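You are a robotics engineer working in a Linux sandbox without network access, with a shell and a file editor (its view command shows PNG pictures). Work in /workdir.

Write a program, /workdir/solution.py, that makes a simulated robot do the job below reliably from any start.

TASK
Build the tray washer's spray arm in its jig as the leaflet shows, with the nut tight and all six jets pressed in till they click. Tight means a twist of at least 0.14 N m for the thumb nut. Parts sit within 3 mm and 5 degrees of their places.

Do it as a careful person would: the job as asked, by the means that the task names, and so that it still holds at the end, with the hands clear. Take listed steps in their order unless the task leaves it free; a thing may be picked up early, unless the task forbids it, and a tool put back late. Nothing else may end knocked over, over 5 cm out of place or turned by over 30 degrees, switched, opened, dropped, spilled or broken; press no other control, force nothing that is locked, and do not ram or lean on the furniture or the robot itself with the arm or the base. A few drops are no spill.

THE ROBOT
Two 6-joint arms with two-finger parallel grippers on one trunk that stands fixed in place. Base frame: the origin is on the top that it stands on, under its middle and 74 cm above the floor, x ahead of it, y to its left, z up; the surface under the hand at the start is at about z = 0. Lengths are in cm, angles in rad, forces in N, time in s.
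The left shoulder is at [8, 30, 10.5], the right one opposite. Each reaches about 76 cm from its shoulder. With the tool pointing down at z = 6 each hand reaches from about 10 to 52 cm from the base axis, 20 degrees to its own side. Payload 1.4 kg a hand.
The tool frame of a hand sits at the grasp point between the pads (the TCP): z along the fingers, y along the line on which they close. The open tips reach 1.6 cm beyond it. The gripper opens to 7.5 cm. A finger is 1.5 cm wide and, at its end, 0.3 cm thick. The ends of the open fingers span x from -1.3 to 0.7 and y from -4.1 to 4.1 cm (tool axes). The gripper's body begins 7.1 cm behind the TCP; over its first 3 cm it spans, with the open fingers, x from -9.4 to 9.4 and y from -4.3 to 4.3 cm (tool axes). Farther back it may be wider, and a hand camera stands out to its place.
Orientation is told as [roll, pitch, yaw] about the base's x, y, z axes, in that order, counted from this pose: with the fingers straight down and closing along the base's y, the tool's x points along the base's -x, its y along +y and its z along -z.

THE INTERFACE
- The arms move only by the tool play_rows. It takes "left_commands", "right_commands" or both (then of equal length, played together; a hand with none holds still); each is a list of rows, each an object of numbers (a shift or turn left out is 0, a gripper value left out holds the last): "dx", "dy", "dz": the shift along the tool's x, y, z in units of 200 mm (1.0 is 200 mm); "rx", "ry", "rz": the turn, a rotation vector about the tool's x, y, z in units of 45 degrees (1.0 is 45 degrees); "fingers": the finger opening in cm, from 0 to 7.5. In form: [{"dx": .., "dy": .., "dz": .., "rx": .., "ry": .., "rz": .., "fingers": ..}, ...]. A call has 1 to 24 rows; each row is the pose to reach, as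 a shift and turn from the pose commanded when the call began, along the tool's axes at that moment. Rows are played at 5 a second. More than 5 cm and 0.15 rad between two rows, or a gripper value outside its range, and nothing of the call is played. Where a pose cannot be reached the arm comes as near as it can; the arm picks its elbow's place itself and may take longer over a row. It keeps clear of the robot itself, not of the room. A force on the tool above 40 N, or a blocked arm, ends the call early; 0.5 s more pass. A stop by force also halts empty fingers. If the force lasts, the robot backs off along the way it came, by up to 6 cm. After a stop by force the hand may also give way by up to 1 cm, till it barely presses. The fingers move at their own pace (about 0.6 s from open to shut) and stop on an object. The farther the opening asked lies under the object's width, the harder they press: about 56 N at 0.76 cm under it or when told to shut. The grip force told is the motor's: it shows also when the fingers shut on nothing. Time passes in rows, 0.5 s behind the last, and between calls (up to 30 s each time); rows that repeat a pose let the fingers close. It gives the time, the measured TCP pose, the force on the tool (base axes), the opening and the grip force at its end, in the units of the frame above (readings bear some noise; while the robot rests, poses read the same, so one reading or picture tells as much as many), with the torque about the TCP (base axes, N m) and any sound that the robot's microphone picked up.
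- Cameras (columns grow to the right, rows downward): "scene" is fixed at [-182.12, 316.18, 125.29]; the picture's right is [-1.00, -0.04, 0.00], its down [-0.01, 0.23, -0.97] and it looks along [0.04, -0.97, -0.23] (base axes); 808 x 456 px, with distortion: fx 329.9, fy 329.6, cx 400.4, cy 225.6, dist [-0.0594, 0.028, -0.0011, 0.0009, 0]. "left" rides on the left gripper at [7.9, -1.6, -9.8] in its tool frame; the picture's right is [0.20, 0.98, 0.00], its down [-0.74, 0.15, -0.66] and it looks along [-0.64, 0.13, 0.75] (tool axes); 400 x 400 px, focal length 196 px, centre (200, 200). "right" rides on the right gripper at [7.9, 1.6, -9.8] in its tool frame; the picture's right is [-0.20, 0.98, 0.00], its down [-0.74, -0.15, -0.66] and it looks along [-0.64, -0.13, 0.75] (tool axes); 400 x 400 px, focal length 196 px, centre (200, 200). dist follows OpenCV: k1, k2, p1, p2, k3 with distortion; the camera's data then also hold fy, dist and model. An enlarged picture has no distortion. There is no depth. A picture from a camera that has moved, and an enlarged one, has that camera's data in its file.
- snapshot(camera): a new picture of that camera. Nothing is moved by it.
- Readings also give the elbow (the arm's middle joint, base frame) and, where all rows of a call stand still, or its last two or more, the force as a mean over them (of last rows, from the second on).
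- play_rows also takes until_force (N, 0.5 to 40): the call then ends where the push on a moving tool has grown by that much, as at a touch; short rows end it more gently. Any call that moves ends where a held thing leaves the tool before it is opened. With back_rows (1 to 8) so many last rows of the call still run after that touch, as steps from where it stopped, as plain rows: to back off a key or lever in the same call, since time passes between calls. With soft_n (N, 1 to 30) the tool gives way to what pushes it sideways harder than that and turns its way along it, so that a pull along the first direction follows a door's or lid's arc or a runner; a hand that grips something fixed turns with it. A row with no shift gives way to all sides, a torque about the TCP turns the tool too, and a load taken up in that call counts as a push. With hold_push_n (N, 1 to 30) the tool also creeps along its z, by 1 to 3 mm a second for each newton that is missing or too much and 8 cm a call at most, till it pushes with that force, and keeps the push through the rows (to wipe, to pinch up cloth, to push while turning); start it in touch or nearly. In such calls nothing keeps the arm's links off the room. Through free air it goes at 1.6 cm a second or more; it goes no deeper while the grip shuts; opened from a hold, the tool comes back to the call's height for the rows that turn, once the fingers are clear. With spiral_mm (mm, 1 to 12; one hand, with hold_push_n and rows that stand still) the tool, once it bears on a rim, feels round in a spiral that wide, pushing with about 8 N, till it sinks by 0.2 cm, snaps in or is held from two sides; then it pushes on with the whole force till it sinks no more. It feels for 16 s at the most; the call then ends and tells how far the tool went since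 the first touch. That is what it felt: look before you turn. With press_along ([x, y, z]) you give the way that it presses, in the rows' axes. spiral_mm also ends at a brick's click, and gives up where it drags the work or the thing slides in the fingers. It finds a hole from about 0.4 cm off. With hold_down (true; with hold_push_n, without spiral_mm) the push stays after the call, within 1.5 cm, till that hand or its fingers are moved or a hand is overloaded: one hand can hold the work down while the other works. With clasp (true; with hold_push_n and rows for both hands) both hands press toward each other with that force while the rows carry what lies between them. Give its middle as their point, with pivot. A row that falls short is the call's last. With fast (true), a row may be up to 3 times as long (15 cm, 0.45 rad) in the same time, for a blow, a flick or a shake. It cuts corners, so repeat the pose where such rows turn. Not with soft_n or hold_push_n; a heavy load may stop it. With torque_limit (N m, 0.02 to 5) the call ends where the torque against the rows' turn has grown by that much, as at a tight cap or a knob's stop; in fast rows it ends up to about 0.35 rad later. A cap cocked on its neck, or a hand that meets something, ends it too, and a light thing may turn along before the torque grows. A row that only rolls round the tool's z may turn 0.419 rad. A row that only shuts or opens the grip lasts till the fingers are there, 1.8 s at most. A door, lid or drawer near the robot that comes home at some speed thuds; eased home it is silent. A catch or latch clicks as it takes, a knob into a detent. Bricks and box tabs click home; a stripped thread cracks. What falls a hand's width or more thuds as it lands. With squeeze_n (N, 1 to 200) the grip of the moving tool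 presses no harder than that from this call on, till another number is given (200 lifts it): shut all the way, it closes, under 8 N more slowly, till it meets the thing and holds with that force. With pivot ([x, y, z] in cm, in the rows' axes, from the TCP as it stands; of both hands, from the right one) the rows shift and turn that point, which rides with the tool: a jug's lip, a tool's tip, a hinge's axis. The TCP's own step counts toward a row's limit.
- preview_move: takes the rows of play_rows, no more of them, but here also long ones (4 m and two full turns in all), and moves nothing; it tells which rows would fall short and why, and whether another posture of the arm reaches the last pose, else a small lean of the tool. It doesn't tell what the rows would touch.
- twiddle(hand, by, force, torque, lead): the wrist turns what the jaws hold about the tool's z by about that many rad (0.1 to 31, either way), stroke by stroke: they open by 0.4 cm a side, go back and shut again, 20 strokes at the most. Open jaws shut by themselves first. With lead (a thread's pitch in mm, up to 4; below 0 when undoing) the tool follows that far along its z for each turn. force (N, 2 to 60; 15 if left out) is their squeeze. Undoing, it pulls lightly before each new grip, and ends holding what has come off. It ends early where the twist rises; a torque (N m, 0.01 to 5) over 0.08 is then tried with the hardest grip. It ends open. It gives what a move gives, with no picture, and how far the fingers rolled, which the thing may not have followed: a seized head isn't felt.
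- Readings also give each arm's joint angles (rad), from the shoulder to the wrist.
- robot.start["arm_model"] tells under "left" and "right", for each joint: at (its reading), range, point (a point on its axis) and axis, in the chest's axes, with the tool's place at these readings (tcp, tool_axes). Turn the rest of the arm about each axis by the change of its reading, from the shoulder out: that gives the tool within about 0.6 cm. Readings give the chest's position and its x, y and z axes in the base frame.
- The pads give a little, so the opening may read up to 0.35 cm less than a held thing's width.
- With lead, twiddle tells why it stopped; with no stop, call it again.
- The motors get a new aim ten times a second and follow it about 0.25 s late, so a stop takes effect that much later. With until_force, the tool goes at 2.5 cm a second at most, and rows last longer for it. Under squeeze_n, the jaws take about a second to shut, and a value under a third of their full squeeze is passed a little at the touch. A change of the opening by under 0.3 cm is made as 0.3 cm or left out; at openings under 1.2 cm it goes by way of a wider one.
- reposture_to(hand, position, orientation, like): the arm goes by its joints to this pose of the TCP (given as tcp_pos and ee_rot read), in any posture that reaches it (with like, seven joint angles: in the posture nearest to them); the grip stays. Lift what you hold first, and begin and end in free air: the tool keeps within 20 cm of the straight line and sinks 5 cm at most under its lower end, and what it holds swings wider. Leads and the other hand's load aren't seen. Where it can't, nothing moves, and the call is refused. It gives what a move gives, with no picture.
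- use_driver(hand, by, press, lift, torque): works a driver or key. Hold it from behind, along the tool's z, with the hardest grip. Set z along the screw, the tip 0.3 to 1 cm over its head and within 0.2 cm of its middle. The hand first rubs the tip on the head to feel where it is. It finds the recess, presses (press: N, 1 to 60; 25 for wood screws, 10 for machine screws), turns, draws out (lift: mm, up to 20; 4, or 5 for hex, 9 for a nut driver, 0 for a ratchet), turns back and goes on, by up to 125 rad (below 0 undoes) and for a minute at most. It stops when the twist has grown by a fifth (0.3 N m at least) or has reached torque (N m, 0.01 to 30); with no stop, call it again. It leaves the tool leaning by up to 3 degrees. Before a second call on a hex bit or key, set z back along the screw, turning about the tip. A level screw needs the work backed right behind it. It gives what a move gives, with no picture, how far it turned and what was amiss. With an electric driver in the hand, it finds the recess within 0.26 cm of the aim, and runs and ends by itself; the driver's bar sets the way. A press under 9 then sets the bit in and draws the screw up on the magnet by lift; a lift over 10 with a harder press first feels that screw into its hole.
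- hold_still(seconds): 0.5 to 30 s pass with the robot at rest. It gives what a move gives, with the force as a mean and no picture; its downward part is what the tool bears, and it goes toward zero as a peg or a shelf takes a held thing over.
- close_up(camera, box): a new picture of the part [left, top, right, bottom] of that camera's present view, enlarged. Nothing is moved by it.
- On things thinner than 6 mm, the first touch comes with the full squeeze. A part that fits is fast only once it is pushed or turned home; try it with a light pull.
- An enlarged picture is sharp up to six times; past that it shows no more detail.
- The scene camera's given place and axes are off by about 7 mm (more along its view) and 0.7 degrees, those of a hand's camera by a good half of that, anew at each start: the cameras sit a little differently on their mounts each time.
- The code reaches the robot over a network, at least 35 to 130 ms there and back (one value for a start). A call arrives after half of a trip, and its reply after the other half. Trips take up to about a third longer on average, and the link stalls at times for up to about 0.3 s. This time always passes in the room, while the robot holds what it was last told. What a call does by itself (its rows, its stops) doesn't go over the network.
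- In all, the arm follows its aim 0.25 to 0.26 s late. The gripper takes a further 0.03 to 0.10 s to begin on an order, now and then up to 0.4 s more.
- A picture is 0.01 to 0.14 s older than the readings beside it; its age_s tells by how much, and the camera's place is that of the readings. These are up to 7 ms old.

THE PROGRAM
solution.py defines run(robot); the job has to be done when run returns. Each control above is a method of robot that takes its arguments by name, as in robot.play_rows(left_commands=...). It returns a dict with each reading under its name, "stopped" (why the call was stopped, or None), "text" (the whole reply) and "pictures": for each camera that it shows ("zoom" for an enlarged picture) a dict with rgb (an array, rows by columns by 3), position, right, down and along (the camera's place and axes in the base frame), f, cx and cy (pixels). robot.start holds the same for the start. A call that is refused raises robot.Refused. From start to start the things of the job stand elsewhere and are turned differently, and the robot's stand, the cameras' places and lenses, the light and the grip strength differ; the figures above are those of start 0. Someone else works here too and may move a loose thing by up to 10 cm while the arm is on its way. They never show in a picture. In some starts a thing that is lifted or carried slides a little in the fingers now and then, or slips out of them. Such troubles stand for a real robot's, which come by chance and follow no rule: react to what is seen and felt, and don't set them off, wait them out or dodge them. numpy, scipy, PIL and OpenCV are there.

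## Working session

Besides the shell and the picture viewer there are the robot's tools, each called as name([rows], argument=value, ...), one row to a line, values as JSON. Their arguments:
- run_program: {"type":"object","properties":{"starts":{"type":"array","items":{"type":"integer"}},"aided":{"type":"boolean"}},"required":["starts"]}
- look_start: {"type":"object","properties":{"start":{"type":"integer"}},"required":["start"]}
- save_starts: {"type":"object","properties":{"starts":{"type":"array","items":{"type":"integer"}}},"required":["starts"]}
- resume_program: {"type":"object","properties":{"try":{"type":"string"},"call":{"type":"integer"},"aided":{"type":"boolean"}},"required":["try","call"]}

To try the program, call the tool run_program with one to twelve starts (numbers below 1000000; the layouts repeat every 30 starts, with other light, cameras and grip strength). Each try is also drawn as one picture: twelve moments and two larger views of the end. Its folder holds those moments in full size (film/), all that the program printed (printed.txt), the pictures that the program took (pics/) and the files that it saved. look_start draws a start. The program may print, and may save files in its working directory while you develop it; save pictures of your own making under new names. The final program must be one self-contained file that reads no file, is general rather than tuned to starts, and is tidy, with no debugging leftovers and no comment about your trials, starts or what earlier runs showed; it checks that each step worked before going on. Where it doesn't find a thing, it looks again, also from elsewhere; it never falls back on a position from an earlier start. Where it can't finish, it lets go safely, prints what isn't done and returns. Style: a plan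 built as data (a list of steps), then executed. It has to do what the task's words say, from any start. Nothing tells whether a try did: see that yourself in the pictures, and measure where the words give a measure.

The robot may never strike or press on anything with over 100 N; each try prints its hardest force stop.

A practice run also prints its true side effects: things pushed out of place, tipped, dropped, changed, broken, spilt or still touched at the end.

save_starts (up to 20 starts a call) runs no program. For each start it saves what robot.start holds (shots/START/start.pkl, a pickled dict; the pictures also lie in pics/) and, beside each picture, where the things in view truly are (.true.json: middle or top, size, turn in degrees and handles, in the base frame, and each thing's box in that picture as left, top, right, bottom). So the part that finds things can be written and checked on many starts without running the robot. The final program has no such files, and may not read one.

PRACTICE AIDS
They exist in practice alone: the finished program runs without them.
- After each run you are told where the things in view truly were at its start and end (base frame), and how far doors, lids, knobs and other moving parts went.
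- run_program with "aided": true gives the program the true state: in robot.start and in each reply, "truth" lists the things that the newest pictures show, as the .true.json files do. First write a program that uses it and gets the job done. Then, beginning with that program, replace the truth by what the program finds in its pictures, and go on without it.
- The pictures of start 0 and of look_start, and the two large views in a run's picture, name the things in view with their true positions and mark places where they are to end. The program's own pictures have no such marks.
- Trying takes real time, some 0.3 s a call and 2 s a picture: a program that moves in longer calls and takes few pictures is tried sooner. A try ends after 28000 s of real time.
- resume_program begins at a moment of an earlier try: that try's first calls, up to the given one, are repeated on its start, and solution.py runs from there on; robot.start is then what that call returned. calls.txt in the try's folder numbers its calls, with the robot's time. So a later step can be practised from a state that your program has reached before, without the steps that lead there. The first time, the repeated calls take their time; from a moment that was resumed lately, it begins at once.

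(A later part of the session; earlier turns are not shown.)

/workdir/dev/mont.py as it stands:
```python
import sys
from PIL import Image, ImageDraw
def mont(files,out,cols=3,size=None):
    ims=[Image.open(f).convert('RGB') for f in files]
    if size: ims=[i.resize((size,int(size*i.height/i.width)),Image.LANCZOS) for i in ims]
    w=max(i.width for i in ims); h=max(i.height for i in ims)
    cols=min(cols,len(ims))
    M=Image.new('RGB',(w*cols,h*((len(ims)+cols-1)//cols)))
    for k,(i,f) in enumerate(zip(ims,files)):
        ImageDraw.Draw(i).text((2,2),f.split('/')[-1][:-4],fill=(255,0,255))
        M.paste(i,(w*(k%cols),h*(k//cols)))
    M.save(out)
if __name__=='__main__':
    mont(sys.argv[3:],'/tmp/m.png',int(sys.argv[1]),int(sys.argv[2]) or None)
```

```bash
cd /workdir && cat src/h_handling.py
```

```text
# ------------------------------------------------------------------------------------------------
# Handling the parts
# ------------------------------------------------------------------------------------------------

FULL_GRIP = 200                     # lifts the limit on the squeeze
GENTLE_GRIP = 6
EMPTY = 0.5                         # an opening at which the fingers hold nothing
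# The push that tells a hole from its rim, and the hardest push of each try at a firm fit.  The red
# jets' holes lie beyond the jig's rests, where a hard push would tip the tube.
PROBE = {"stopper": 18, "blue jet": 23, "red jet": 12}
PUSHES = {"stopper": (33, 35, 37, 37, 37), "blue jet": (33, 36, 38), "red jet": (23, 26, 30)}
ROCKING = (0.06, -0.06, 0.11, -0.11, 0)     # tilts that free a stopper which has cocked in the tube
HOPS = np.vstack([np.zeros(3), circle(0.22, corners=6), circle(0.42, corners=9)])
FLEX = 0.04                         # how far the readings run ahead of the pads, per newton
TWIST = 0.33                        # the nut's 0.14 N m, the wrist's friction, and a reserve


class Hands(Body):
    """What the robot can do with a single part."""

    def look(self, arm, thing, least=0.5):
        """Measures a thing in an enlarged picture; tells whether it is where it was expected."""
        picture = self.snap(arm) if thing.kind == "tube" else self.zoom(arm, thing.corners)
        return self.scene.measure(picture, thing, least,
                                  lambda: thing.stir(SLID if thing.hand else NUDGED))

    def inspect(self, thing):
        """Takes a close look at how a loose thing lies; if it may have toppled, from two sides."""
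        scene, kind, pictures = self.scene, thing.kind, []
        for _ in range(2):
            arm, tool = self.planner.viewpoint(thing, [picture.camera[:3, 3] for picture in pictures])
            if arm is None:
                scene.things.remove(thing)
                raise Trouble(f"no hand can look at the {thing.kind}")
            self.travel(arm, tool, 6.0)
            whole = self.snap(arm)
            scene.review([whole], but=thing)
            if thing.kind == "tube":
                pictures.insert(0, whole)
                quality = scene.identify_tube(pictures, thing)
            else:
                pictures.insert(0, self.zoom(arm, thing.corners, 1.8))
                quality = scene.identify(pictures, thing)
            if quality < 0.4 or quality > 0.8 and thing.rest == 0 and thing.kind not in scene.fallen:
                break
        if quality <= 0.5:
            thing.kind = kind
            scene.things.remove(thing)
            scene.blame_neighbour(thing, 1.5)
            raise Trouble(f"the {kind} is not where it seemed to be")
        thing.inspected = True

    def pick(self, arm, thing, grasp):
        """Takes a thing from where it lies and lifts it."""
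        def over(height):
            return shift(z=height) @ thing.pose @ grasp.tool

        thing.inspected = False
        thing.tried.append((arm, grasp.tool))
        self.travel(arm, over(LIFT), self.planner.opening(arm, thing, grasp))
        arm.way_out = arm.joints
        if not self.look(arm, thing):
            raise Trouble(f"the {thing.kind} does not lie as expected")
        self.glide(arm, over(LIFT), 0.3)
        for height, within in ((1.6, 0.15), (0, 0.08)):
            if self.glide(arm, over(height), within, rounds=4, until_force=20):
                raise Trouble("the fingers have met something")
            self.look(arm, thing)
        self.glide(arm, over(0), 0.1, rounds=2)
        say("# at grasp", six(inv(over(0)) @ arm.pose))
        if norm((over(0) - arm.pose)[:3, 3]) > 0.6:
            raise Trouble(f"the hand does not get to the {thing.kind}")
        self.grip(arm, thing, grasp)
        taken = arm.pose
        self.withdraw(arm, LIFT * Z)
        if arm.gap < EMPTY or grasp.square and not self.has_hold(arm, thing):
            self.set_down(arm, thing, taken, taken @ inv(grasp.tool))
            raise Trouble(f"the {thing.kind} has slipped in the fingers")

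    def grip(self, arm, thing, grasp):
        """Shuts the fingers, which centres the thing between them; gently, where it may shoot out."""
        if not grasp.square:
            self.set_fingers(arm, 0, squeeze_n=GENTLE_GRIP)
        self.set_fingers(arm, 0, squeeze_n=FULL_GRIP)
        if arm.gap < EMPTY:
            raise Trouble(f"the fingers have missed the {thing.kind}")
        width = arm.gap + 0.12
        thing.pass_to(arm)
        say("# grip", thing.kind, arm.gap, grasp.width, six(thing.value @ grasp.tool))
        thing.grasp = grasp._replace(width=width, square=grasp.square and abs(width - grasp.width) < 0.35)
        if thing.grasp.square:
            thing.stir((0.04, 0.6, 0.04, 0.08, 0.03, 0.4))
            self.scene.belief.absorb(
                lambda: six(thing.value @ grasp.tool)[1::2] / (0.03, 0.015, 0.015), [thing])

    def has_hold(self, arm, thing):
        """Finds out how a thing sits in the fingers; tells whether it is still square in them."""
        thing.stir(0.06 * SLID)
        if not (thing.grasp.square and abs(arm.gap + 0.12 - thing.grasp.width) < 0.35
                and self.look(arm, thing)):
            thing.grasp = thing.grasp._replace(square=False)
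        return thing.grasp.square

    def withdraw(self, arm, way):
        self.glide(arm, pose(way) @ arm.pose, 0.5, rounds=2)
        arm.way_out = None

    def let_go(self, arm, thing):
        """Opens the fingers a little."""
        self.ease(arm)
        thing.pass_to(None)
        self.set_fingers(arm, max(thing.grasp.width, arm.gap) + 0.8)

    def touch(self, arm, tool, direction, end, steered):
        """Moves in short steps along a line of poses, tool(way left), till the way left is down to
        an end or the tool bears on something.  Beyond steered it lets itself be led aside.  Gives
        the way left."""
        def left():
            return (tool(0) - arm.pose)[:3, 3] @ direction

        friction, lag = 1.0, 0.0
        while left() > end + 0.03 and lag < 1.7:
            before = left()
            step = min(before - end + 0.08, 0.3 if before > steered - 0.6 else 0.6)
            target = tool(before - step)
            if before < steered:
                target[:3, 3] = arm.pose[:3, 3] + step * direction
            stopped = self.step_to(arm, target)
            moved, push = before - left(), -arm.force @ direction
            lag = max(lag + step - moved, 0)
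            say("#  touch left %.2f lag %.2f" % (left(), lag), six(inv(tool(left())) @ arm.pose),
                arm.force)
            if stopped or (moved < step / 2 and push > friction + 4):
                break
            if moved > step / 2:
                friction = np.clip(push, 1, 4)
        return left()

    def push(self, arm, tool, direction, hardest):
        """Pushes on along a line of poses, harder and harder, till the part snaps in or has slid
        to its end; a stopper that sticks on its way is rocked.  Gives the way left."""
        def left():
            return (tool(0) - arm.pose)[:3, 3] @ direction

        force, sliding, tilt = max(-arm.force @ direction, 5), np.inf, 0.0
        snaps, tilts = self.load(arm).kind in JETS, itertools.cycle(ROCKING)
        while force < hardest + 1 and "snap" not in self.heard:
            before = left()
            if before < -0.4 - FLEX * force or (before < 0 and force > sliding + 7 and not snaps):
                break
            posture = arm.joints_for(tool(before - 0.15) @ turn(Y * tilt))
            stopped = self.bear(arm, posture + arm.chain.lead(posture, force * direction))
            say("#  push %.0f left %.2f" % (force, left()), tilt, six(inv(tool(left())) @ arm.pose),
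                arm.force, self.heard)
            if stopped:
                break
            if before - left() > 0.25:
                sliding = force
            else:
                force += 2
                if force > 21 and before > 0.2 and not snaps:
                    tilt = next(tilts)
        self.ease(arm)
        say("# eased %.2f" % left(), arm.force)
        return -np.inf if "snap" in self.heard else left()

    def lay_down(self, arm, thing, spot):
        """Carries a held thing to a spot on the table and lays it down."""
        tool = spot @ thing.grasp.laid
        self.travel(arm, shift(z=LIFT) @ tool)
        self.set_down(arm, thing, tool, tool @ inv(thing.grasp.tool))
        thing.inspected = (thing.kind not in self.scene.fallen and off_rest(thing.kind, thing.pose) < 0.1
                           and self.look(arm, thing, 0.7))
        thing.in_the_way, thing.tried = False, []

    def set_down(self, arm, thing, tool, place):
        """Lowers the tool toward a pose till the held thing bears, lets go, draws out a finger that
        lies under it, and rises again."""
        def over(height):
            return shift(z=height) @ tool

        arm.way_out = arm.joints
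        if arm.gap < EMPTY:
            raise Trouble(f"the {thing.kind} has slipped out of the fingers")
        if thing.grasp.square:
            sag = -carry(tool @ thing.value, thing.shape.corners)[:, 2].min()
            self.glide(arm, over(0.7 + max(sag, 0)), 0.2, rounds=2)
        self.touch(arm, over, -Z, -0.4, 0.3)
        self.let_go(arm, thing)
        thing.put(place, (0.4, 0.4, 0.03, 0.01, 0.01, 0.1))
        if abs(tool[2, 1]) > 0.5:
            self.glide(arm, arm.pose @ shift(z=-2.5), 0.5, rounds=2)
        self.withdraw(arm, LIFT * Z)

    def sight(self, arm, thing, seat, reach=2.2, slack=None):
        """Measures a part and its seat in one picture; tells whether both were there."""
        reach = max(reach, 0.7 * thing.shape.radius)
        spots = [seat.pose(0, before)[:3, 3] + seat.base.pose[:3, :3] @ side
                 for before in (0, seat.mouth) for side in (reach * X, -reach * X, 2.2 * Y, -2.2 * Y)]
        picture = self.zoom(arm, np.vstack(spots + [thing.pose[:3, 3]]), 0.3)
        others = self.scene.every("jig") + seat.things + self.scene.fitted("nut", "stopper", *JETS)
        found = [self.scene.measure(picture, other, slack=slack if other is seat.base else None)
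                 for other in dict.fromkeys(others) if other is not thing]
        slack = functools.partial(thing.stir, SLID) if thing.hand else None
        return self.scene.measure(picture, thing, slack=slack) and any(found)

    def approach(self, arm, thing, seat, tool):
        """Carries a held part to its seat; a jet stops first where it does not hide its hole."""
        stops = [tool(seat.clear + 1.3)]
        if thing.kind in JETS:
            back = unit((stops[0] @ arm.mount.value)[:3, 1] * (1, 1, 0))
            aside = np.array([pose(way * back + 1.3 * Z) @ stops[0] for way in (3.0, 2.0)])
            stops = [*aside[np.isfinite(self.planner.rate(arm, aside, arm.gap, Z, [thing]))], *stops]
        self.travel(arm, stops[0])
        arm.way_out = arm.joints
        if not self.has_hold(arm, thing):
            raise Trouble(f"the {thing.kind} has slipped in the fingers")
        self.scene.settle()
        self.scene.review([self.snap(arm)])
        if len(stops) > 1:
            self.sight(arm, thing, seat, 4.0, arm.stray)
            self.glide(arm, tool(seat.clear + 1.3), 0.2, rounds=2)
            arm.way_out = arm.joints

    def line_up(self, arm, thing, seat, tool):
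        """Brings a held part in line with its seat, just short of it."""
        for before in (0.9, 0.6, 0.4, 0.3, 0.3, 0.3):
            thing.stir(0.06 * SLID)
            wide = before > 0.5 or seat.mouth < seat.clear
            if not self.sight(arm, thing, seat, 6.2 if wide else 2.2) and before < 0.5:
                raise Trouble(f"the {thing.kind} and its seat do not show")
            miss = norm(np.cross((tool(0) - arm.pose)[:3, 3], seat.direction))
            say("# miss", miss)
            if before < 0.35 and miss < 0.07:
                break
            self.glide(arm, tool(seat.clear + before), 0.05, rounds=2)
        mark("aimed")

    def enter(self, arm, thing, seat, tool):
        """Starts a part into its seat; where it meets the rim, it tries a little to each side.
        Gives the line of poses that has led in, and the way left."""
        def line(before):
            return pose(aside) @ tool(before)

        direction = seat.direction
        entered = min(seat.stop + max((seat.mouth - seat.stop) / 5, 0.25), seat.mouth - 0.3)
        self.heard, left = "", seat.clear
        for aside in carry(swing(Z, direction), HOPS if thing.setbacks else HOPS[:7]):
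            if aside.any():
                say("# hop", aside)
                self.glide(arm, line(left + 0.45), 0.05, rounds=3)
            left = self.touch(arm, line, direction, seat.stop - 0.4, seat.mouth - 0.1)
            if seat.firm:
                tries = min(thing.setbacks, 2)
                pushed = self.push(arm, line, direction, PUSHES[thing.kind][tries] if left < entered
                                   else PROBE[thing.kind] * (1 + 0.25 * tries))
                if pushed < left - 0.25:
                    return line, pushed
                if pushed < seat.mouth - 0.75:
                    raise Trouble(f"the {thing.kind} is wedged in its seat")
            elif left < entered:
                return line, left
            self.ease(arm)
        raise Trouble(f"the {thing.kind} does not go in")

    def hangs_back(self, arm, thing, seat):
        """Whether a picture shows that a part has given way in the fingers instead of going in."""
        thing.stir(SLID)
        return self.sight(arm, thing, seat) and seat.way_left(thing) > seat.mouth - 0.15

    def insert(self, arm, thing, seat, angle):
        """Brings a held part home into its seat, lets it go and checks how it sits."""
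        def tool(before):
            return seat.pose(angle, before) @ inv(thing.value)

        thing.angle = angle
        self.approach(arm, thing, seat, tool)
        self.line_up(arm, thing, seat, tool)
        line, left = self.enter(arm, thing, seat, tool)
        pushes = PUSHES.get(thing.kind, (0,))
        for number, hardest in enumerate(pushes):
            if number:
                arm.way_out, line = arm.joints, tool
                self.glide(arm, thing.pose @ thing.grasp.tool, 0.1, until_force=20)
                self.grip(arm, thing, thing.grasp)
            if seat.firm and (left > 0 or thing.kind in JETS):
                left = self.push(arm, line, seat.direction, hardest)
                if left > seat.mouth - 1.2 and self.hangs_back(arm, thing, seat):
                    raise Trouble(f"the {thing.kind} is stuck before its seat")
            self.let_go(arm, thing)
            self.withdraw(arm, 2.5 * Z)
            left = self.check_seat(arm, thing, seat, max(left, 0) if seat.firm else seat.stop)
            home = "snap" in self.heard if thing.kind in JETS else left < seat.limit
            if home or left > seat.mouth:
                break
        if not home and not (seat.firm and left < seat.mouth - 0.25):
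            thing.stir(ROUGHLY)
            raise Trouble(f"the {thing.kind} does not sit as it should")
        if not home:
            self.unsure.append(thing.kind)
        thing.seat = seat

    def check_seat(self, arm, thing, seat, guess):
        """Measures how far before its end a part is in its seat; inf if it does not show there."""
        self.scene.settle()
        thing.shape = FITTED.get(thing.kind, thing.shape)
        for retry in (False, True):
            if retry:
                self.glide(arm, shift(z=1.5) @ arm.pose, 0.5, rounds=1)
            self.scene.belief.recast(thing, lambda: seat.pose(thing.angle, guess), seat.things)
            thing.loosen(np.r_[np.where(seat.way, 0.2 + retry, 0.05), 0.01, 0.01,
                               0.03 / thing.shape.radius])
            if self.sight(arm, thing, seat) and seat.way_left(thing) > -1.0:
                say("# seated", six(inv(seat.pose(thing.angle)) @ thing.pose))
                return seat.way_left(thing)
        return np.inf

    def screw(self, nut):
        """Turns the nut down its thread, stroke by stroke, till it is tight."""
        seat, hold = nut.seat, grasps("nut")[0].tool
        arm, turns = self.planner.stroke(nut, hold)
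        left = seat.way_left(nut)
        if len(turns) < 6:
            raise Trouble("no hand can turn the nut")

        def tool(angle, above=0.0):
            return seat.pose(angle, max(left, 0) + above) @ hold

        def sweep(angles, **options):
            return self.play(arm, arm.joints_for(np.array([tool(a) for a in angles])), **options)

        self.travel(arm, tool(turns[0], 2.5), 4.4)
        arm.way_out = arm.joints
        for _ in range(int(70 / (turns[0] - turns[-1]))):
            left = self.check_seat(arm, nut, seat, left)
            if left > 1.2:
                raise Trouble("the nut is not on its thread")
            self.glide(arm, tool(turns[0]), 0.1, rounds=3)
            self.set_fingers(arm, 0, squeeze_n=36)
            if left > 0.35:
                self.step_to(arm, shift(z=-0.45) @ arm.pose)
            stopped = sweep(turns[1:], torque_limit=0.2)
            angle = turns[np.argmin([norm(tool(a) - arm.pose) for a in turns])]
            say("# stroke", left, stopped, angle - turns[0], arm.torque, arm.force)
            tight = bool(stopped) and self.twist(arm, seat, angle - turns[-1])
            self.set_fingers(arm, 4.4, squeeze_n=FULL_GRIP)
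            if tight:
                self.withdraw(arm, 2.5 * Z)
                return min(left, self.check_seat(arm, nut, seat, 0)) < 0.3
            sweep(turns[turns >= angle][::-1])
            self.glide(arm, tool(turns[0]), 0.15, rounds=2)
        raise Trouble("the nut does not get tight")

    def twist(self, arm, seat, most):
        """Turns the nut on in small steps; tells whether it takes the twist for tight."""
        self.set_fingers(arm, 0, squeeze_n=FULL_GRIP)
        axis = seat.pose(0)
        for _ in range(min(int(most / 0.04) + 3, 16)):
            say("#  twist", arm.torque)
            if arm.torque[2] > TWIST:
                return True
            self.step_to(arm, axis @ turn(-Z * 0.04) @ inv(axis) @ arm.pose)
        return False
```

```bash
cd /workdir && cat src/g_moving.py; cat /tmp/x.py; cat dev/hooks.py
```

```text
# ------------------------------------------------------------------------------------------------
# Moving and looking
# ------------------------------------------------------------------------------------------------

class Trouble(Exception):
    """An attempt has failed; the job may go on with another one."""


# Poses of the survey: reach, bearing (inward from the arm's foot), height, lean of the tool.
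SURVEY = [(20, -0.3, 15, 0), (20, 0.3, 15, 0), (20, 0.85, 15, 0), (20, 1.35, 15, 0),
          (26, 1.1, 22, -0.4), (26, 0.55, 22, -0.4), (26, 0, 22, -0.4), (26, -0.55, 22, -0.4),
          (26, -1.1, 22, -0.4), (20, -1.4, 15, 0), (20, -0.85, 15, 0)]
PARKED = SURVEY[-1]


class Body:
    """The robot with what it knows: moves the arms and takes pictures."""

    def __init__(self, robot):
        self.robot, self.scene = robot, Scene(robot.start)
        self.planner, self.arms = Planner(self.scene), self.scene.arms
        self.heard, self.surveys, self.unsure = "", 0, []

    def call(self, control, **arguments):
        reply = getattr(self.robot, control)(**arguments)
        if "left_tcp_pos" in reply:
            for arm in self.arms:
                arm.note(reply)
                arm.wander(arm.joints)
        self.heard += "".join(line for line in reply["text"].splitlines() if line.startswith("heard"))
        return reply

    def load(self, arm):
        return next((thing for thing in self.scene.things if thing.hand is arm), None)

    def play(self, arm, postures, gap=None, rest=1, start=None, **options):
        """Moves the motors' aim as from a posture, the present one if none is given, through some
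        others, as far as it can reach; gives the reason if the arm was stopped."""
        start = arm.joints if start is None else start
        poses, origin = list(arm.chain.forward(np.array(postures))), arm.chain.forward(start)
        poses += poses[-1:] * rest
        arm.aim = arm.aim + postures[-1] - start
        for first in range(0, len(poses), 22):
            chunk = poses[first:first + 22]
            steps = [six(inv(origin) @ T) / np.repeat([20, PI / 4], 3) for T in chunk]
            rows = [dict(zip(("dx", "dy", "dz", "rx", "ry", "rz"), step.tolist())) for step in steps]
            if gap is not None:
                rows = [dict(row, fingers=float(np.clip(gap, 0, 7.5))) for row in rows]
            reply = self.call("play_rows", **{arm.name + "_commands": rows}, **options)
            if reply["stopped"]:
                arm.aim = arm.joints
                return reply["stopped"]
            if "out of reach" in reply["text"]:
                arm.aim = arm.joints + arm.chain.lead(arm.joints, -arm.force)
                break
            origin = chunk[-1]
        return None

    def bear(self, arm, aim):
        """Sets the motors' aim, which leads the arm while it pushes."""
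        return self.play(arm, rows_along(arm.chain, [arm.aim, aim], 2.0), start=arm.aim)

    def ease(self, arm):
        """Takes the push off the tool."""
        for _ in range(3):
            if abs((arm.aim - arm.joints) * Chain.STIFFNESS).max() > 70:
                self.bear(arm, arm.joints)

    def set_fingers(self, arm, gap, **options):
        self.play(arm, [arm.joints], gap, rest=2, **options)

    def step_to(self, arm, target, stride=1.5, **options):
        """One straight move of the tool toward a true pose."""
        here = arm.pose
        way = six(inv(here) @ target)
        count = int(max(norm(way[:3]) / stride, norm(way[3:]) / 0.1)) + 1
        postures = arm.joints_for(np.array([between(here, target, (k + 1) / count)
                                            for k in range(count)]))
        if arm.chain.room(postures).min() < -0.3:
            raise Trouble("a pose is out of reach")
        play, base = arm.play, arm.joints[0]
        for posture in postures:
            if abs(posture[0] - base - play) > 0.0006:
                play = -np.sign(posture[0] - base - play) * arm.PLAY
            base = posture[0] = posture[0] - play
        return self.play(arm, postures, **options)

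    def glide(self, arm, target, within=0.1, rounds=5, **options):
        """Moves the tool straight to a true pose, and makes up for where it falls short."""
        for _ in range(rounds):
            miss = six(inv(arm.pose) @ target)
            if norm(miss[:3]) < within and norm(miss[3:]) < 0.005 + within / 10:
                break
            stopped = self.step_to(arm, target, **options)
            if stopped:
                return stopped
        arm.aim = arm.joints
        return None

    def travel(self, arm, target, gap=None, within=0.4):
        """Takes the tool to a true pose round all that is in the way, the other arm parked."""
        self.park(next(other for other in self.arms if other is not arm))
        self.swing_to(arm, arm.joints_for(target), gap)
        if self.glide(arm, target, within, rounds=2):
            raise Trouble("the arm has met something")

    def swing_to(self, arm, goal, gap=None):
        if np.isnan(goal).any():
            raise Trouble("a pose is out of reach")
        for _ in range(3):
            path = self.planner.route(arm, goal, max(arm.gap, gap or 0), self.load(arm))
            if path is None:
                raise Trouble("there is no free way for the arm")
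            if self.play(arm, path, gap):
                raise Trouble("the arm was stopped on its way")
            say("# swung", abs(arm.joints - goal).max())
            if abs(arm.joints - goal).max() < 0.25:
                return
        raise Trouble("the arm does not get to its goal")

    def survey_posture(self, arm, reach, bearing, height, lean):
        return arm.chain.inverse(shift(*arm.foot[:2, 3], height) @ turn(-Z * arm.side * bearing)
                                 @ shift(reach) @ DOWN @ turn(Y * lean))

    def park(self, arm):
        goal = self.survey_posture(arm, *PARKED)
        if abs(goal - arm.joints).max() > 0.2:
            self.swing_to(arm, goal)

    def snap(self, arm):
        return Picture(arm, self.call("snapshot", camera=arm.name)["pictures"][arm.name])

    def zoom(self, arm, points, border=0.8):
        """An enlarged picture of some points in the base frame, with a border round them."""
        view = arm.view
        points = carry(inv(arm.pose @ arm.mount.value), points)
        pixels = view.project(points)
        low, high = pixels.min(0), pixels.max(0)
        size = np.clip(max(high - low) + 2 * border * view.f / max(points[:, 2].mean(), 5),
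                       view.size / 5.5, view.size)
        corner = np.clip((low + high - size) / 2, 0, view.size - size)
        box = [int(value) for value in (*corner, *(corner.astype(int) + int(size)))]
        return Picture(arm, self.call("close_up", camera=arm.name, box=box)["pictures"]["zoom"])

    def calibrate_camera(self, arm):
        """Finds where a camera truly sits from its view of the fingers at two openings."""
        for gap in (3.0, 7.5):
            self.set_fingers(arm, gap)
            self.set_fingers(arm, gap)
            ends = carry(arm.pose, [(0, side * gap / 2, z) for side in (-1, 1) for z in (TIP, -4)])
            self.scene.measure_fingers(self.zoom(arm, ends, 1.2))

    def first_survey(self):
        """Looks over the whole table with both hands, to learn the arms' errors and find the things."""
        scene, pictures = self.scene, []
        for arm in self.arms:
            for place in SURVEY:
                goal = self.survey_posture(arm, *place)
                self.play(arm, rows_along(arm.chain, [arm.joints, goal], 4), 7.5)
                if place is SURVEY[0]:
                    self.calibrate_camera(arm)
                pictures.append(self.snap(arm))
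        pictures += [arm.view for arm in self.arms]
        calibrate_joints(scene.belief, self.arms, pictures)
        for arm, foot in zip(self.arms, scene.every("foot")):
            foot.value = shift(*arm.stand.value[:2, 3])
        scene.find_large(pictures)
        scene.find_small(pictures, scene.missing())

    def survey(self, enough):
        """Looks over the table again, each time from other places, till enough() has been found."""
        self.surveys += 1
        farther, aside = ((0, 0), (7, 0.25), (-3, -0.25))[self.surveys % 3]
        for arm in self.arms:
            self.park(next(other for other in self.arms if other is not arm))
            pictures = []
            for reach, bearing, height, lean in SURVEY:
                goal = self.survey_posture(arm, reach + farther, bearing + aside, height, lean)
                if np.min(self.scene.clearance(arm, goal[None], 7.5)) > 1.5:
                    self.swing_to(arm, goal, 7.5)
                    pictures.append(self.snap(arm))
            self.scene.review(pictures)
            for kind in COLOURS:
                if COLOURS[kind] not in HUES and not self.scene.one(kind):
                    self.scene.find_on_tops(pictures, kind)
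            if enough():
                return
def run(robot):
    B = restore(robot, '058_start131', 56); _D['plan'] = len(PLAN) - 1; execute(B, PLAN[1:7])
import os,pickle,time,sys,traceback
np.set_printoptions(precision=2,suppress=True,linewidth=220)
_D=dict(calls=0,clock=0.0,fits=0,t0=time.time())
def say(*a):
    with open('log.txt','a') as f: print('%d'%_D['calls'],*[('%.2f'%x if isinstance(x,float) else x) for x in a],file=f)
_call=Body.call
def _logged(self,control,**kw):
    _D['calls']+=1
    r=_call(self,control,**kw); _D['clock']=r.get('clock',_D['clock'])
    if r.get('stopped') or 'heard' in r['text']: say('REPLY',r.get('stopped'),[l for l in r['text'].split('\n') if l.startswith('heard')])
    if r.get('truth'):
        _D['truth']=r['truth']
        with open('truth.txt','a') as f: print(_D['calls'],[[v for k,v in t.items() if k!='size'] for t in r['truth']],file=f)
    for h in ('left','right'):
        if h+'_commands' in kw:
            with open('moves.pkl','ab') as f: pickle.dump((_D['calls'],h,kw[h+'_commands'][-1],{k:r.get(k) for k in [h+'_'+x for x in ('tcp_pos','ee_rot','force','ft_torque','joint angles')]+['stopped']},len(kw)),f)
    with open('replies.txt','a') as f: print(_D['calls'],control,{k:(len(v) if 'commands' in k else v) for k,v in kw.items()},r['text'].replace('\n',' | '),file=f)
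    return r
Body.call=_logged
def _draw(p,items):
    im=(255*(p.rgb/255.)**.75).astype(np.uint8)
    for S,T,bl,col in items:
        for u in Edges(p,S,None,T,bl).pixels: cv2.circle(im,tuple(np.round(u).astype(int)),1 if p.f>300 else 0,col,-1)
    return im
_fit=Scene.fit
def _shown(self,picture,thing):
    f=_fit(self,picture,thing)
    if _D.get('live') and f.expected>=30:
        T=self.relation(picture,thing)[0](); d=six(inv(T)@f.pose)
        say('   fit',thing.kind,'q %.2f ev %.0f/%.0f strain %.1f'%(f.quality,f.evidence,f.expected,getattr(f,'strain',-1)),np.r_[thing.pose[:3,:3]@d[:3],np.degrees(thing.pose[:3,:3]@d[3:])])
        os.makedirs('fits',exist_ok=True)
        if not hasattr(picture,'items'): picture.items=[]; picture.no=_D['calls']
        picture.items.append((thing.shape,f.pose,self.blockers(picture,thing.shape,T,[thing]),(0,255,0) if f.quality>.5 else (255,0,255)))
        cv2.imwrite('fits/%04d.jpg'%picture.no,_draw(picture,picture.items)[:,:,::-1])
    return f
Scene.fit=_shown
class _P(pickle.Pickler):
    def persistent_id(s,o):
        if isinstance(o,Shape): return next((k for k in SHAPES if SHAPES[k] is o),None)
        if o is _D['robot']: return 'robot'
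        if isinstance(o,type) and o.__name__ in globals() and globals()[o.__name__] is o and o.__module__.startswith('<'): return 'class:'+o.__name__
class _U(pickle.Unpickler):
    def find_class(s,m,n): return globals()[n] if m=='__main__' else pickle.Unpickler.find_class(s,m,n)
    def persistent_load(s,k): return _D.get('robot') if k=='robot' else globals()[k[6:]] if k.startswith('class:') else SHAPES[k]
def mark(name,step=None):
    if step: name='STEP %d %s'%(len(PLAN)-_D.get('plan',len(PLAN))+name,step.words)
    say('MARK',name,'clock %.0f real %.0f'%(_D['clock'],time.time()-_D['t0']),'cpu %.0f'%time.process_time())
    os.makedirs('state',exist_ok=True); B=_D['body']
    for a in B.arms: a.view.levels={}; a.view.__dict__.pop('items',None)
    with open('state/%d.pkl'%_D['calls'],'wb') as f: _P(f).dump(B)
def restore(robot,run,call):
    _D.update(robot=robot,calls=call,live=True)
    B=_D['body']=_U(open('/workdir/runs/%s/state/%d.pkl'%(run,call),'rb')).load(); return B
_init=Body.__init__
def _keep(self,robot):
    _D.update(robot=robot,body=self); _init(self,robot)
Body.__init__=_keep
_survey=Body.first_survey
def _survey2(self):
    _D['live']=False; _survey(self); _D['live']=True
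Body.first_survey=_survey2
def resume(robot,run,call,step):
    B=restore(robot,run,call); _D['plan']=len(PLAN)-step; execute(B,PLAN[step:])
```

```bash
cd /workdir && grep -v " fit " runs/059_start131/log.txt | cut -c1-200 | head -120; grep -v " fit " runs/058_start131/log.txt | cut -c1-200 | head -70
```

```text
56 MARK STEP 1 clear the jig clock 0 real 28 cpu 0
56 # route 3.40 0 4 [5.   2.23]
56 # route 3.40 0 4 [5.   2.23]
58 # swung 0.02
60 # gone blue jet [35.06 -0.43  0.95]
60 #    ['blue jet0 0.54 165', 'blue jet0 0.43 315', 'blue jet2 0.36 150', 'blue jet2 0.34 330']
60 # blue [34.   0.8  1. ] 1.0 blue jet 0.54
61 #    ['nut1 0.28 210', 'nut1 0.26 29', 'nut1 0.23 119']
61 # route 3.00 0 2 [5.   2.42]
61 # route 3.40 0 4 [2.38 5.  ]
63 # swung 0.01
63 # route 3.00 0 2 [5.   2.42]
65 # swung 0.01
67 # gone blue jet [34.36  1.22  0.95]
67 #    ['blue jet0 0.32 315', 'blue jet2 0.30 315', 'blue jet2 0.28 180', 'blue jet0 0.00 165']
67 # blue [34.4  0.4  1. ] 0.39 blue jet 0.32
68 #    ['nut1 0.17 119', 'nut1 0.14 330', 'nut1 0.08 285']
68 # TROUBLE clear the jig Trouble('the nut is not where it seemed to be')
68 # route 0.60 0 2 [2.33 2.79]
68 # route 0.60 0 2 [2.33 2.79]
69 # swung 0.02
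71 #    ['nut1 0.00 105']
71 # black [33.2  1.6  1. ] 0.19 nut 0.00
71 #    ['nut1 0.00 105']
71 # black [32.8  0.4  1. ] 0.18 nut 0.00
71 #    ['blue jet0 0.68 165', 'blue jet2 0.48 165', 'blue jet0 0.40 0', 'blue jet0 0.40 315']
71 # blue [33.6  0.4  1. ] 0.99 blue jet 0.68
71 # route 2.30 0 2 [2.68 5.  ]
73 # swung 0.01
74 # route 0.70 0 2 [5. 5.]
75 # swung 0.01
76 # route 0.60 0 2 [5. 5.]
77 # swung 0.00
78 # route 0.60 0 2 [5.   2.52]
79 # swung 0.01
80 # route 0.80 0 2 [2.85 5.  ]
81 # swung 0.01
82 # route 0.80 0 2 [5. 5.]
83 # swung 0.01
84 # route 0.80 0 2 [5. 5.]
85 # swung 0.00
86 # route 0.80 0 2 [5. 5.]
87 # swung 0.01
88 # route 0.60 0 2 [5. 5.]
89 # swung 0.01
90 # route 0.70 0 2 [5. 5.]
91 # swung 0.01
92 # tops nut [0.48 0.48 0.48 0.5  0.52 0.52 0.53 0.58]
92 # route 0.40 0 2 [5. 5.]
93 # swung 0.01
93 # route 0.90 0 2 [5. 5.]
94 # swung 0.01
95 # route 0.70 0 2 [5. 5.]
96 # swung 0.01
97 # route 0.60 0 2 [5. 5.]
98 # swung 0.00
99 # route 0.60 0 2 [5.   3.18]
100 # swung 0.01
101 # route 0.80 0 2 [3.09 5.  ]
102 # swung 0.01
103 # route 0.80 0 2 [5. 5.]
104 # swung 0.02
105 # route 0.80 0 2 [5. 5.]
106 # swung 0.01
107 # route 0.80 0 2 [5. 5.]
108 # swung 0.01
109 # route 0.60 0 2 [5. 5.]
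110 # swung 0.01
111 # route 0.60 0 2 [5. 5.]
112 # swung 0.02
113 #    ['nut2 0.54 0', 'nut0 0.48 0', 'nut1 0.33 239', 'nut1 0.31 165']
113 # black [17.2 52.   1. ] 0.39 nut 0.54
113 # route 1.90 0 2 [5.   1.67]
113 # route 0.40 0 2 [5. 5.]
114 # swung 0.01
114 # route 1.90 0 2 [5.   1.68]
115 # swung 0.01
117 #    ['blue jet0 0.94 195', 'blue jet2 0.42 180', 'blue jet0 0.27 14', 'blue jet2 0.21 29']
117 # plan blue jet 0 [51.47 21.24  0.96] home 0.08 direct inf
117 # detour 2.72 ('left', array([32.8, 23.6]), np.float64(0.4510000000000006), np.float64(1.9100000000000001))
117 # route 1.50 0 2 [2.04 1.72]
118 # swung 0.01
133 # at grasp [ 0.05  0.08  0.13 -0.    0.   -0.  ]
135 # grip blue jet 1.77 1.91 [-0.05 -0.07  0.01  0.   -0.    0.  ]
136 # route 1.90 0 2 [1.97 3.5 ]
137 # swung 0.02
139 #  touch left 3.16 lag 0.00 [ 0.    0.09 -0.   -0.   -0.   -0.  ] [ 1.3 -0.3  0.2]
140 #  touch left 2.74 lag 0.00 [ 0.02  0.07 -0.   -0.   -0.   -0.  ] [-2.   0.9 -0.8]
141 #  touch left 2.64 lag 0.20 [-0.05 -0.14  0.01  0.01 -0.   -0.  ] [0.  0.5 1.2]
142 #  touch left 2.30 lag 0.16 [-0.    0.12  0.    0.    0.   -0.  ] [ 0.2 -0.6  1.6]
143 #  touch left 1.92 lag 0.08 [-0.04  0.05  0.01 -0.    0.    0.  ] [-0.4  0.4  0.6]
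144 #  touch left 1.64 lag 0.10 [-0.02 -0.02  0.   -0.    0.    0.  ] [-0.3  0.8  0.8]
145 #  touch left 1.35 lag 0.11 [-0.02 -0.01  0.   -0.    0.    0.  ] [-0.2  0.1  0.8]
146 #  touch left 1.03 lag 0.09 [ 0.02  0.07 -0.    0.    0.    0.  ] [0.2 0.8 0.3]
147 #  touch left 0.78 lag 0.14 [-0.01 -0.04  0.    0.    0.    0.  ] [-0.3  1.3  0.3]
148 #  touch left 0.51 lag 0.17 [ 0.01 -0.01 -0.    0.    0.    0.  ] [-0.6 -0.2  0.7]
149 #  touch left 0.16 lag 0.12 [ 0.05  0.03 -0.01 -0.    0.   -0.  ] [-0.5  1.1  0.8]
150 #  touch left 0.00 lag 0.26 [ 0.01 -0.01 -0.    0.   -0.   -0.  ] [0.4 0.2 2.1]
151 #  touch left -0.01 lag 0.55 [ 0.   -0.02 -0.   -0.   -0.   -0.  ] [1.1 0.  5.2]
152 #  touch left -0.01 lag 0.85 [ 0.02 -0.03 -0.    0.   -0.    0.  ] [-0.8 -0.4  7. ]
156 MARK STEP 2 set the axle into the jig's pocket clock 210 real 173 cpu 45
156 # seats [0.] [0]
156 # route 1.70 0 2 [1.86 3.43]
156 # route 1.70 0 2 [1.42 2.71]
157 # swung 0.01
159 #    ['axle0 0.77 45', 'axle0 0.33 0', 'stopper0 0.24 29', 'stopper0 0.15 75']
159 # route 1.30 0 2 [3.4  1.64]
159 # route 2.10 0 2 [2.69 1.53]
160 # swung 0.01
162 #    ['axle0 0.80 45', 'axle0 0.39 0', 'axle1 0.24 239', 'stopper0 0.18 239']
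162 # plan axle 0 [13.51 -2.48  3.4 ] home 0.00 direct 0.00
162 # route 8.00 19 3 [1.55 1.7 ]
165 # swung 0.01
178 # at grasp [-0.05  0.08 -0.06 -0.    0.    0.  ]
179 # grip axle 1.50 1.60 [ 0.05 -0.04  0.06  0.    0.   -0.  ]
182 # route 5.10 1 3 [1.71 1.31]
184 # swung 0.02
188 # miss 0.35
191 # miss 0.12
194 # miss 0.16
0 MARK STEP 0 find the jig and the parts clock 0 real 0 cpu 0
56 # jig [0.72 0.69 0.52]
56 # tube [0.8  0.57 0.45]
56 # holder [0.9  0.76 0.42]
56 # leaflet [0.98 0.65 0.75]
56 #    ['stopper0 0.79 210', 'stopper1 0.49 29', 'stopper1 0.47 210', 'stopper0 0.35 29']
56 # yellow [ 33.6 -24.    1. ] 1.0 stopper 0.79
56 #    ['axle0 0.68 45', 'stopper0 0.45 90', 'axle0 0.37 0', 'stopper0 0.35 45']
56 # yellow [13.2 -3.2  1. ] 1.0 axle 0.68
56 #    ['stopper0 0.00 14']
56 # yellow [63.2 48.   1. ] 0.95 stopper 0.00
56 #    ['stopper0 0.58 0', 'stopper0 0.45 119', 'stopper1 0.37 119', 'stopper1 0.36 165']
56 # yellow [64.4 48.   1. ] 0.94 stopper 0.58
56 #    ['ring0 0.83 0', 'ring1 0.42 300', 'ring1 0.40 119', 'ring1 0.23 165']
56 # white [20.4 10.4  1. ] 0.46 ring 0.83
56 #    ['nut1 0.47 135']
56 # black [33.6  1.2  1. ] 0.32 nut 0.47
56 #    ['blue jet0 0.61 315', 'blue jet2 0.47 29', 'blue jet0 0.47 0', 'blue jet0 0.46 195']
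56 # blue [47.6 46.4  1. ] 0.99 blue jet 0.61
56 #    ['blue jet0 0.56 180', 'blue jet0 0.54 0', 'blue jet2 0.49 0', 'blue jet0 0.48 224']
56 # blue [67.6 28.4  1. ] 0.98 blue jet 0.56
56 #    ['blue jet0 0.83 210', 'blue jet0 0.73 165', 'blue jet0 0.71 14', 'blue jet2 0.53 315']
56 # blue [51.6 21.6  1. ] 0.95 blue jet 0.83
56 #    ['blue jet0 0.83 165', 'blue jet0 0.67 344', 'blue jet0 0.66 119', 'blue jet2 0.46 344']
56 # blue [34.4  0.8  1. ] 0.54 blue jet 0.83
56 #    ['red jet0 0.62 300', 'red jet2 0.50 330', 'red jet0 0.35 135', 'red jet2 0.34 14']
56 # red [46.   9.2  1. ] 0.99 red jet 0.62
56 #    ['red jet0 0.44 180', 'red jet0 0.40 0', 'red jet2 0.40 0', 'red jet2 0.24 45']
56 # red [65.2 35.6  1. ] 0.98 red jet 0.44
56 MARK STEP 1 clear the jig clock 52 real 95 cpu 13
56 # route 3.40 0 4 [5.   2.23]
56 # route 3.40 0 4 [5.   2.23]
58 # swung 0.02
60 # gone blue jet [35.06 -0.43  0.95]
60 #    ['blue jet0 0.51 165', 'blue jet0 0.43 300', 'blue jet0 0.39 344', 'blue jet2 0.34 150']
60 # blue [34.   0.8  1. ] 1.0 blue jet 0.51
61 #    ['nut1 0.31 210', 'nut1 0.28 29', 'nut1 0.16 119']
61 # route 3.00 0 2 [5.   2.24]
61 # route 3.40 0 4 [2.33 5.  ]
63 # swung 0.01
63 # route 3.00 0 2 [5.   2.24]
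65 # swung 0.01
67 #    ['nut1 0.26 135', 'nut1 0.17 344', 'nut1 0.14 210', 'nut2 0.09 0']
67 # TROUBLE clear the jig Trouble('the nut is not where it seemed to be')
67 # route 0.50 0 2 [2.42 5.  ]
67 # route 0.50 0 2 [2.42 5.  ]
68 # swung 0.01
69 # gone blue jet [34.51  1.2   0.95]
69 #    ['nut1 0.00 165']
69 # black [34.   1.6  1. ] 0.36 nut 0.00
69 #    ['nut2 0.35 0', 'nut0 0.33 0']
69 # black [ 33.6 -49.2   1. ] 0.34 nut 0.35
69 #    ['nut2 0.36 0', 'nut0 0.35 0']
69 # black [ 33.2 -50.4   1. ] 0.27 nut 0.36
69 #    ['blue jet0 0.78 180', 'blue jet2 0.42 180', 'blue jet0 0.42 29', 'blue jet2 0.39 285']
69 # blue [32.8  0.4  1. ] 0.99 blue jet 0.78
69 # route 1.20 0 2 [5.   1.48]
69 # route 1.20 0 2 [5.   1.48]
70 # swung 0.01
73 #    ['blue jet0 0.97 195', 'blue jet2 0.31 224', 'blue jet0 0.26 29', 'blue jet2 0.24 330']
73 # plan blue jet 0 [51.64 21.41  0.96] home 0.08 direct inf
73 # detour 2.72 ('left', array([32.8, 23.6]), np.float64(0.4510000000000006), np.float64(1.9100000000000001))
73 # route 1.90 0 2 [1.63 1.72]
74 # swung 0.01
85 # at grasp [-0.03  0.05 -0.03 -0.    0.   -0.  ]
87 # grip blue jet 1.77 1.91 [ 0.04 -0.05  0.04  0.    0.   -0.  ]
88 # route 2.50 0 2 [2.11 3.45]
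89 # swung 0.01
91 #  touch left 3.03 lag 0.00 [-0.03 -0.1   0.01  0.    0.   -0.  ] [4.9 0.5 1.6]
92 #  touch left 2.75 lag 0.02 [ 0.01 -0.03 -0.   -0.   -0.   -0.  ] [ 0.9 -0.1  0.9]
```

```bash
cd /workdir && ls runs | grep -E "start(11|41|71|101|131)$"; ls runs/058_start131/pics | head -60; sed -n 1,1p runs/058_start131/truth.txt | cut -c1-2500
```

```text
012_start11
032_start11
033_start11
034_start11
035_start11
037_start41
047_start101
058_start131
059_start131
000_left.json
000_left.png
000_right.json
000_right.png
000_scene.json
000_scene.png
004_zoom.json
004_zoom.png
008_zoom.json
008_zoom.png
009_left.json
009_left.png
011_left.json
011_left.png
014_left.json
014_left.png
016_left.json
016_left.png
018_left.json
018_left.png
021_left.json
021_left.png
023_left.json
023_left.png
025_left.json
025_left.png
028_left.json
028_left.png
030_left.json
030_left.png
032_left.json
032_left.png
037_zoom.json
037_zoom.png
041_zoom.json
041_zoom.png
042_right.json
042_right.png
044_right.json
044_right.png
046_right.json
046_right.png
049_right.json
049_right.png
051_right.json
051_right.png
053_right.json
053_right.png
056_right.json
056_right.png
058_right.json
058_right.png
060_right.json
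060_right.png
063_right.json
063_right.png
065_right.json
065_right.png
070_right.json
070_right.png
1 [['spray tube', [22.4, 26.0, 1.3], 31.0, 0, [0.0, 2.6]], ['end stopper', [33.4, -24.2, 1.0], 27.0, 0, [0.0, 1.9]], ['blue jet', [68.1, 28.0, 1.0], 27.0, 90, [0.0, 1.9]], ['blue jet', [48.0, 46.3, 1.0], -30.0, 90, [0.0, 1.9]], ['red jet', [45.8, 9.0, 1.1], 117.0, 90, [0.0, 2.2]], ['red jet', [65.4, 35.4, 1.1], 176.0, 90, [0.0, 2.2]], ['jet holder', [54.8, 37.1, 1.2], -135.0, 0, [0.0, 2.4]], ['leaflet', [63.9, 0.1, 13.3], -141.0, 0, [0.0, 26.5]]]
```

```bash
cd /workdir && python dev/mont.py 4 400 runs/059_start131/pics/*right.png runs/059_start131/pics/*zoom.png >/dev/null 2>&1; ls runs/059_start131/pics/*.png | head -30; grep -v " fit " runs/047_start101/log.txt | grep -v "touch\|route\|swung" | cut -c1-160 | sed -n 28,75p
```

```text
runs/059_start131/pics/066_right.png
runs/059_start131/pics/071_right.png
runs/059_start131/pics/072_zoom.png
runs/059_start131/pics/080_left.png
runs/059_start131/pics/081_zoom.png
runs/059_start131/pics/085_left.png
runs/059_start131/pics/089_left.png
runs/059_start131/pics/091_left.png
runs/059_start131/pics/093_left.png
runs/059_start131/pics/096_left.png
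runs/059_start131/pics/098_left.png
runs/059_start131/pics/100_left.png
runs/059_start131/pics/103_left.png
runs/059_start131/pics/105_left.png
runs/059_start131/pics/107_left.png
runs/059_start131/pics/110_left.png
runs/059_start131/pics/114_right.png
runs/059_start131/pics/116_right.png
runs/059_start131/pics/118_right.png
runs/059_start131/pics/121_right.png
runs/059_start131/pics/123_right.png
runs/059_start131/pics/125_right.png
runs/059_start131/pics/127_right.png
runs/059_start131/pics/130_right.png
runs/059_start131/pics/132_right.png
runs/059_start131/pics/134_right.png
runs/059_start131/pics/138_left.png
runs/059_start131/pics/139_zoom.png
runs/059_start131/pics/141_zoom.png
runs/059_start131/pics/149_zoom.png
56 #    ['nut1 0.33 285']
56 # black [ 34.4 -24.4   1. ] 0.16 nut 0.33
56 #    ['nut1 0.00 239']
56 # black [45.2  8.   1. ] 0.16 nut 0.00
56 #    ['nut1 0.45 150']
56 # black [32.4  1.6  1. ] 0.16 nut 0.45
56 #    ['blue jet0 0.70 344', 'blue jet2 0.49 29', 'blue jet0 0.49 150', 'blue jet0 0.47 195']
56 # blue [48. 46.  1.] 0.99 blue jet 0.70
56 #    ['blue jet0 0.78 195', 'blue jet0 0.63 0', 'blue jet2 0.50 0', 'blue jet0 0.49 45']
56 # blue [52.  21.2  1. ] 0.98 blue jet 0.78
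56 #    ['blue jet0 0.81 195', 'blue jet0 0.79 14', 'blue jet2 0.50 344', 'blue jet2 0.46 300']
56 # blue [68. 28.  1.] 0.98 blue jet 0.81
56 #    ['blue jet0 0.79 165', 'blue jet0 0.60 330', 'blue jet0 0.52 14', 'blue jet2 0.46 0']
56 # blue [34.   0.4  1. ] 0.61 blue jet 0.79
56 #    ['red jet0 0.74 300', 'red jet2 0.47 344', 'red jet2 0.42 300', 'red jet0 0.35 119']
56 # red [46.   8.8  1. ] 0.99 red jet 0.74
56 #    ['red jet0 0.50 180', 'red jet0 0.49 0', 'red jet2 0.40 0', 'red jet2 0.22 45']
56 # red [64.8 35.2  1. ] 0.98 red jet 0.50
56 MARK STEP 1 clear the jig clock 54 real 132 cpu 14
58 # gone blue jet [34.89 -0.57  0.95]
58 #    ['blue jet0 0.66 165', 'blue jet2 0.42 150', 'blue jet0 0.40 344', 'blue jet0 0.32 300']
58 # blue [33.6  0.8  1. ] 1.0 blue jet 0.66
59 #    ['nut1 0.31 45', 'nut1 0.28 224', 'nut1 0.19 0']
59 # TROUBLE clear the jig Trouble('the nut is not where it seemed to be')
62 #    ['nut1 0.00 59']
62 # black [ 56.4 -24.    1. ] 0.18 nut 0.00
62 #    ['nut1 0.67 210', 'nut1 0.43 0', 'nut1 0.39 75']
62 # black [35.6 30.4  1. ] 0.18 nut 0.67
66 #    ['blue jet0 0.94 165', 'blue jet2 0.49 165', 'blue jet0 0.30 210', 'blue jet0 0.22 14']
66 # plan blue jet 0 [33.81  0.96  1.  ] home 0.08 direct inf
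66 # detour 2.67 ('right', array([32.8, -7.2]), np.float64(0.508897178700505), np.float64(2.2900179259560116))
80 # at grasp [-0.04  0.01 -0.   -0.   -0.   -0.  ]
81 # grip blue jet 2.19 2.29 [ 0.05 -0.02 -0.    0.    0.    0.  ]
109 #    ['nut1 0.00 150']
109 # TROUBLE clear the jig Trouble('the nut is not where it seemed to be')
112 #    ['nut2 0.62 0', 'nut0 0.55 0', 'nut1 0.47 29', 'nut1 0.46 285']
112 # black [31.2 66.8  1. ] 0.3 nut 0.62
115 # plan tube 0 [22.15 25.9   1.31] home 0.00 direct inf
115 # detour 2.57 ('left', array([27.2, 34.8]), np.float64(0.46), np.float64(2.6))
127 # at grasp [ 0.04 -0.05 -0.02 -0.    0.01  0.01]
128 # grip tube 2.57 2.60 [-0.    0.03 -0.    0.   -0.   -0.01]
154 #    ['blue jet0 0.96 195', 'blue jet2 0.42 180', 'blue jet0 0.27 14', 'blue jet2 0.22 29']
154 # plan blue jet 0 [51.37 20.84  0.96] home 0.08 direct inf
154 # detour 2.68 ('left', array([38.4, 29.2]), np.float64(0.45100000000000007), np.float64(1.9100000000000001))
161 # at grasp [-0.05  0.01  0.07 -0.   -0.    0.  ]
162 # grip blue jet 1.78 1.91 [-0.02 -0.03 -0.19  0.    0.   -0.  ]
186 MARK STEP 2 set the axle into the jig's pocket clock 229 real 406 cpu 26
186 # seats [0.] [0]
```

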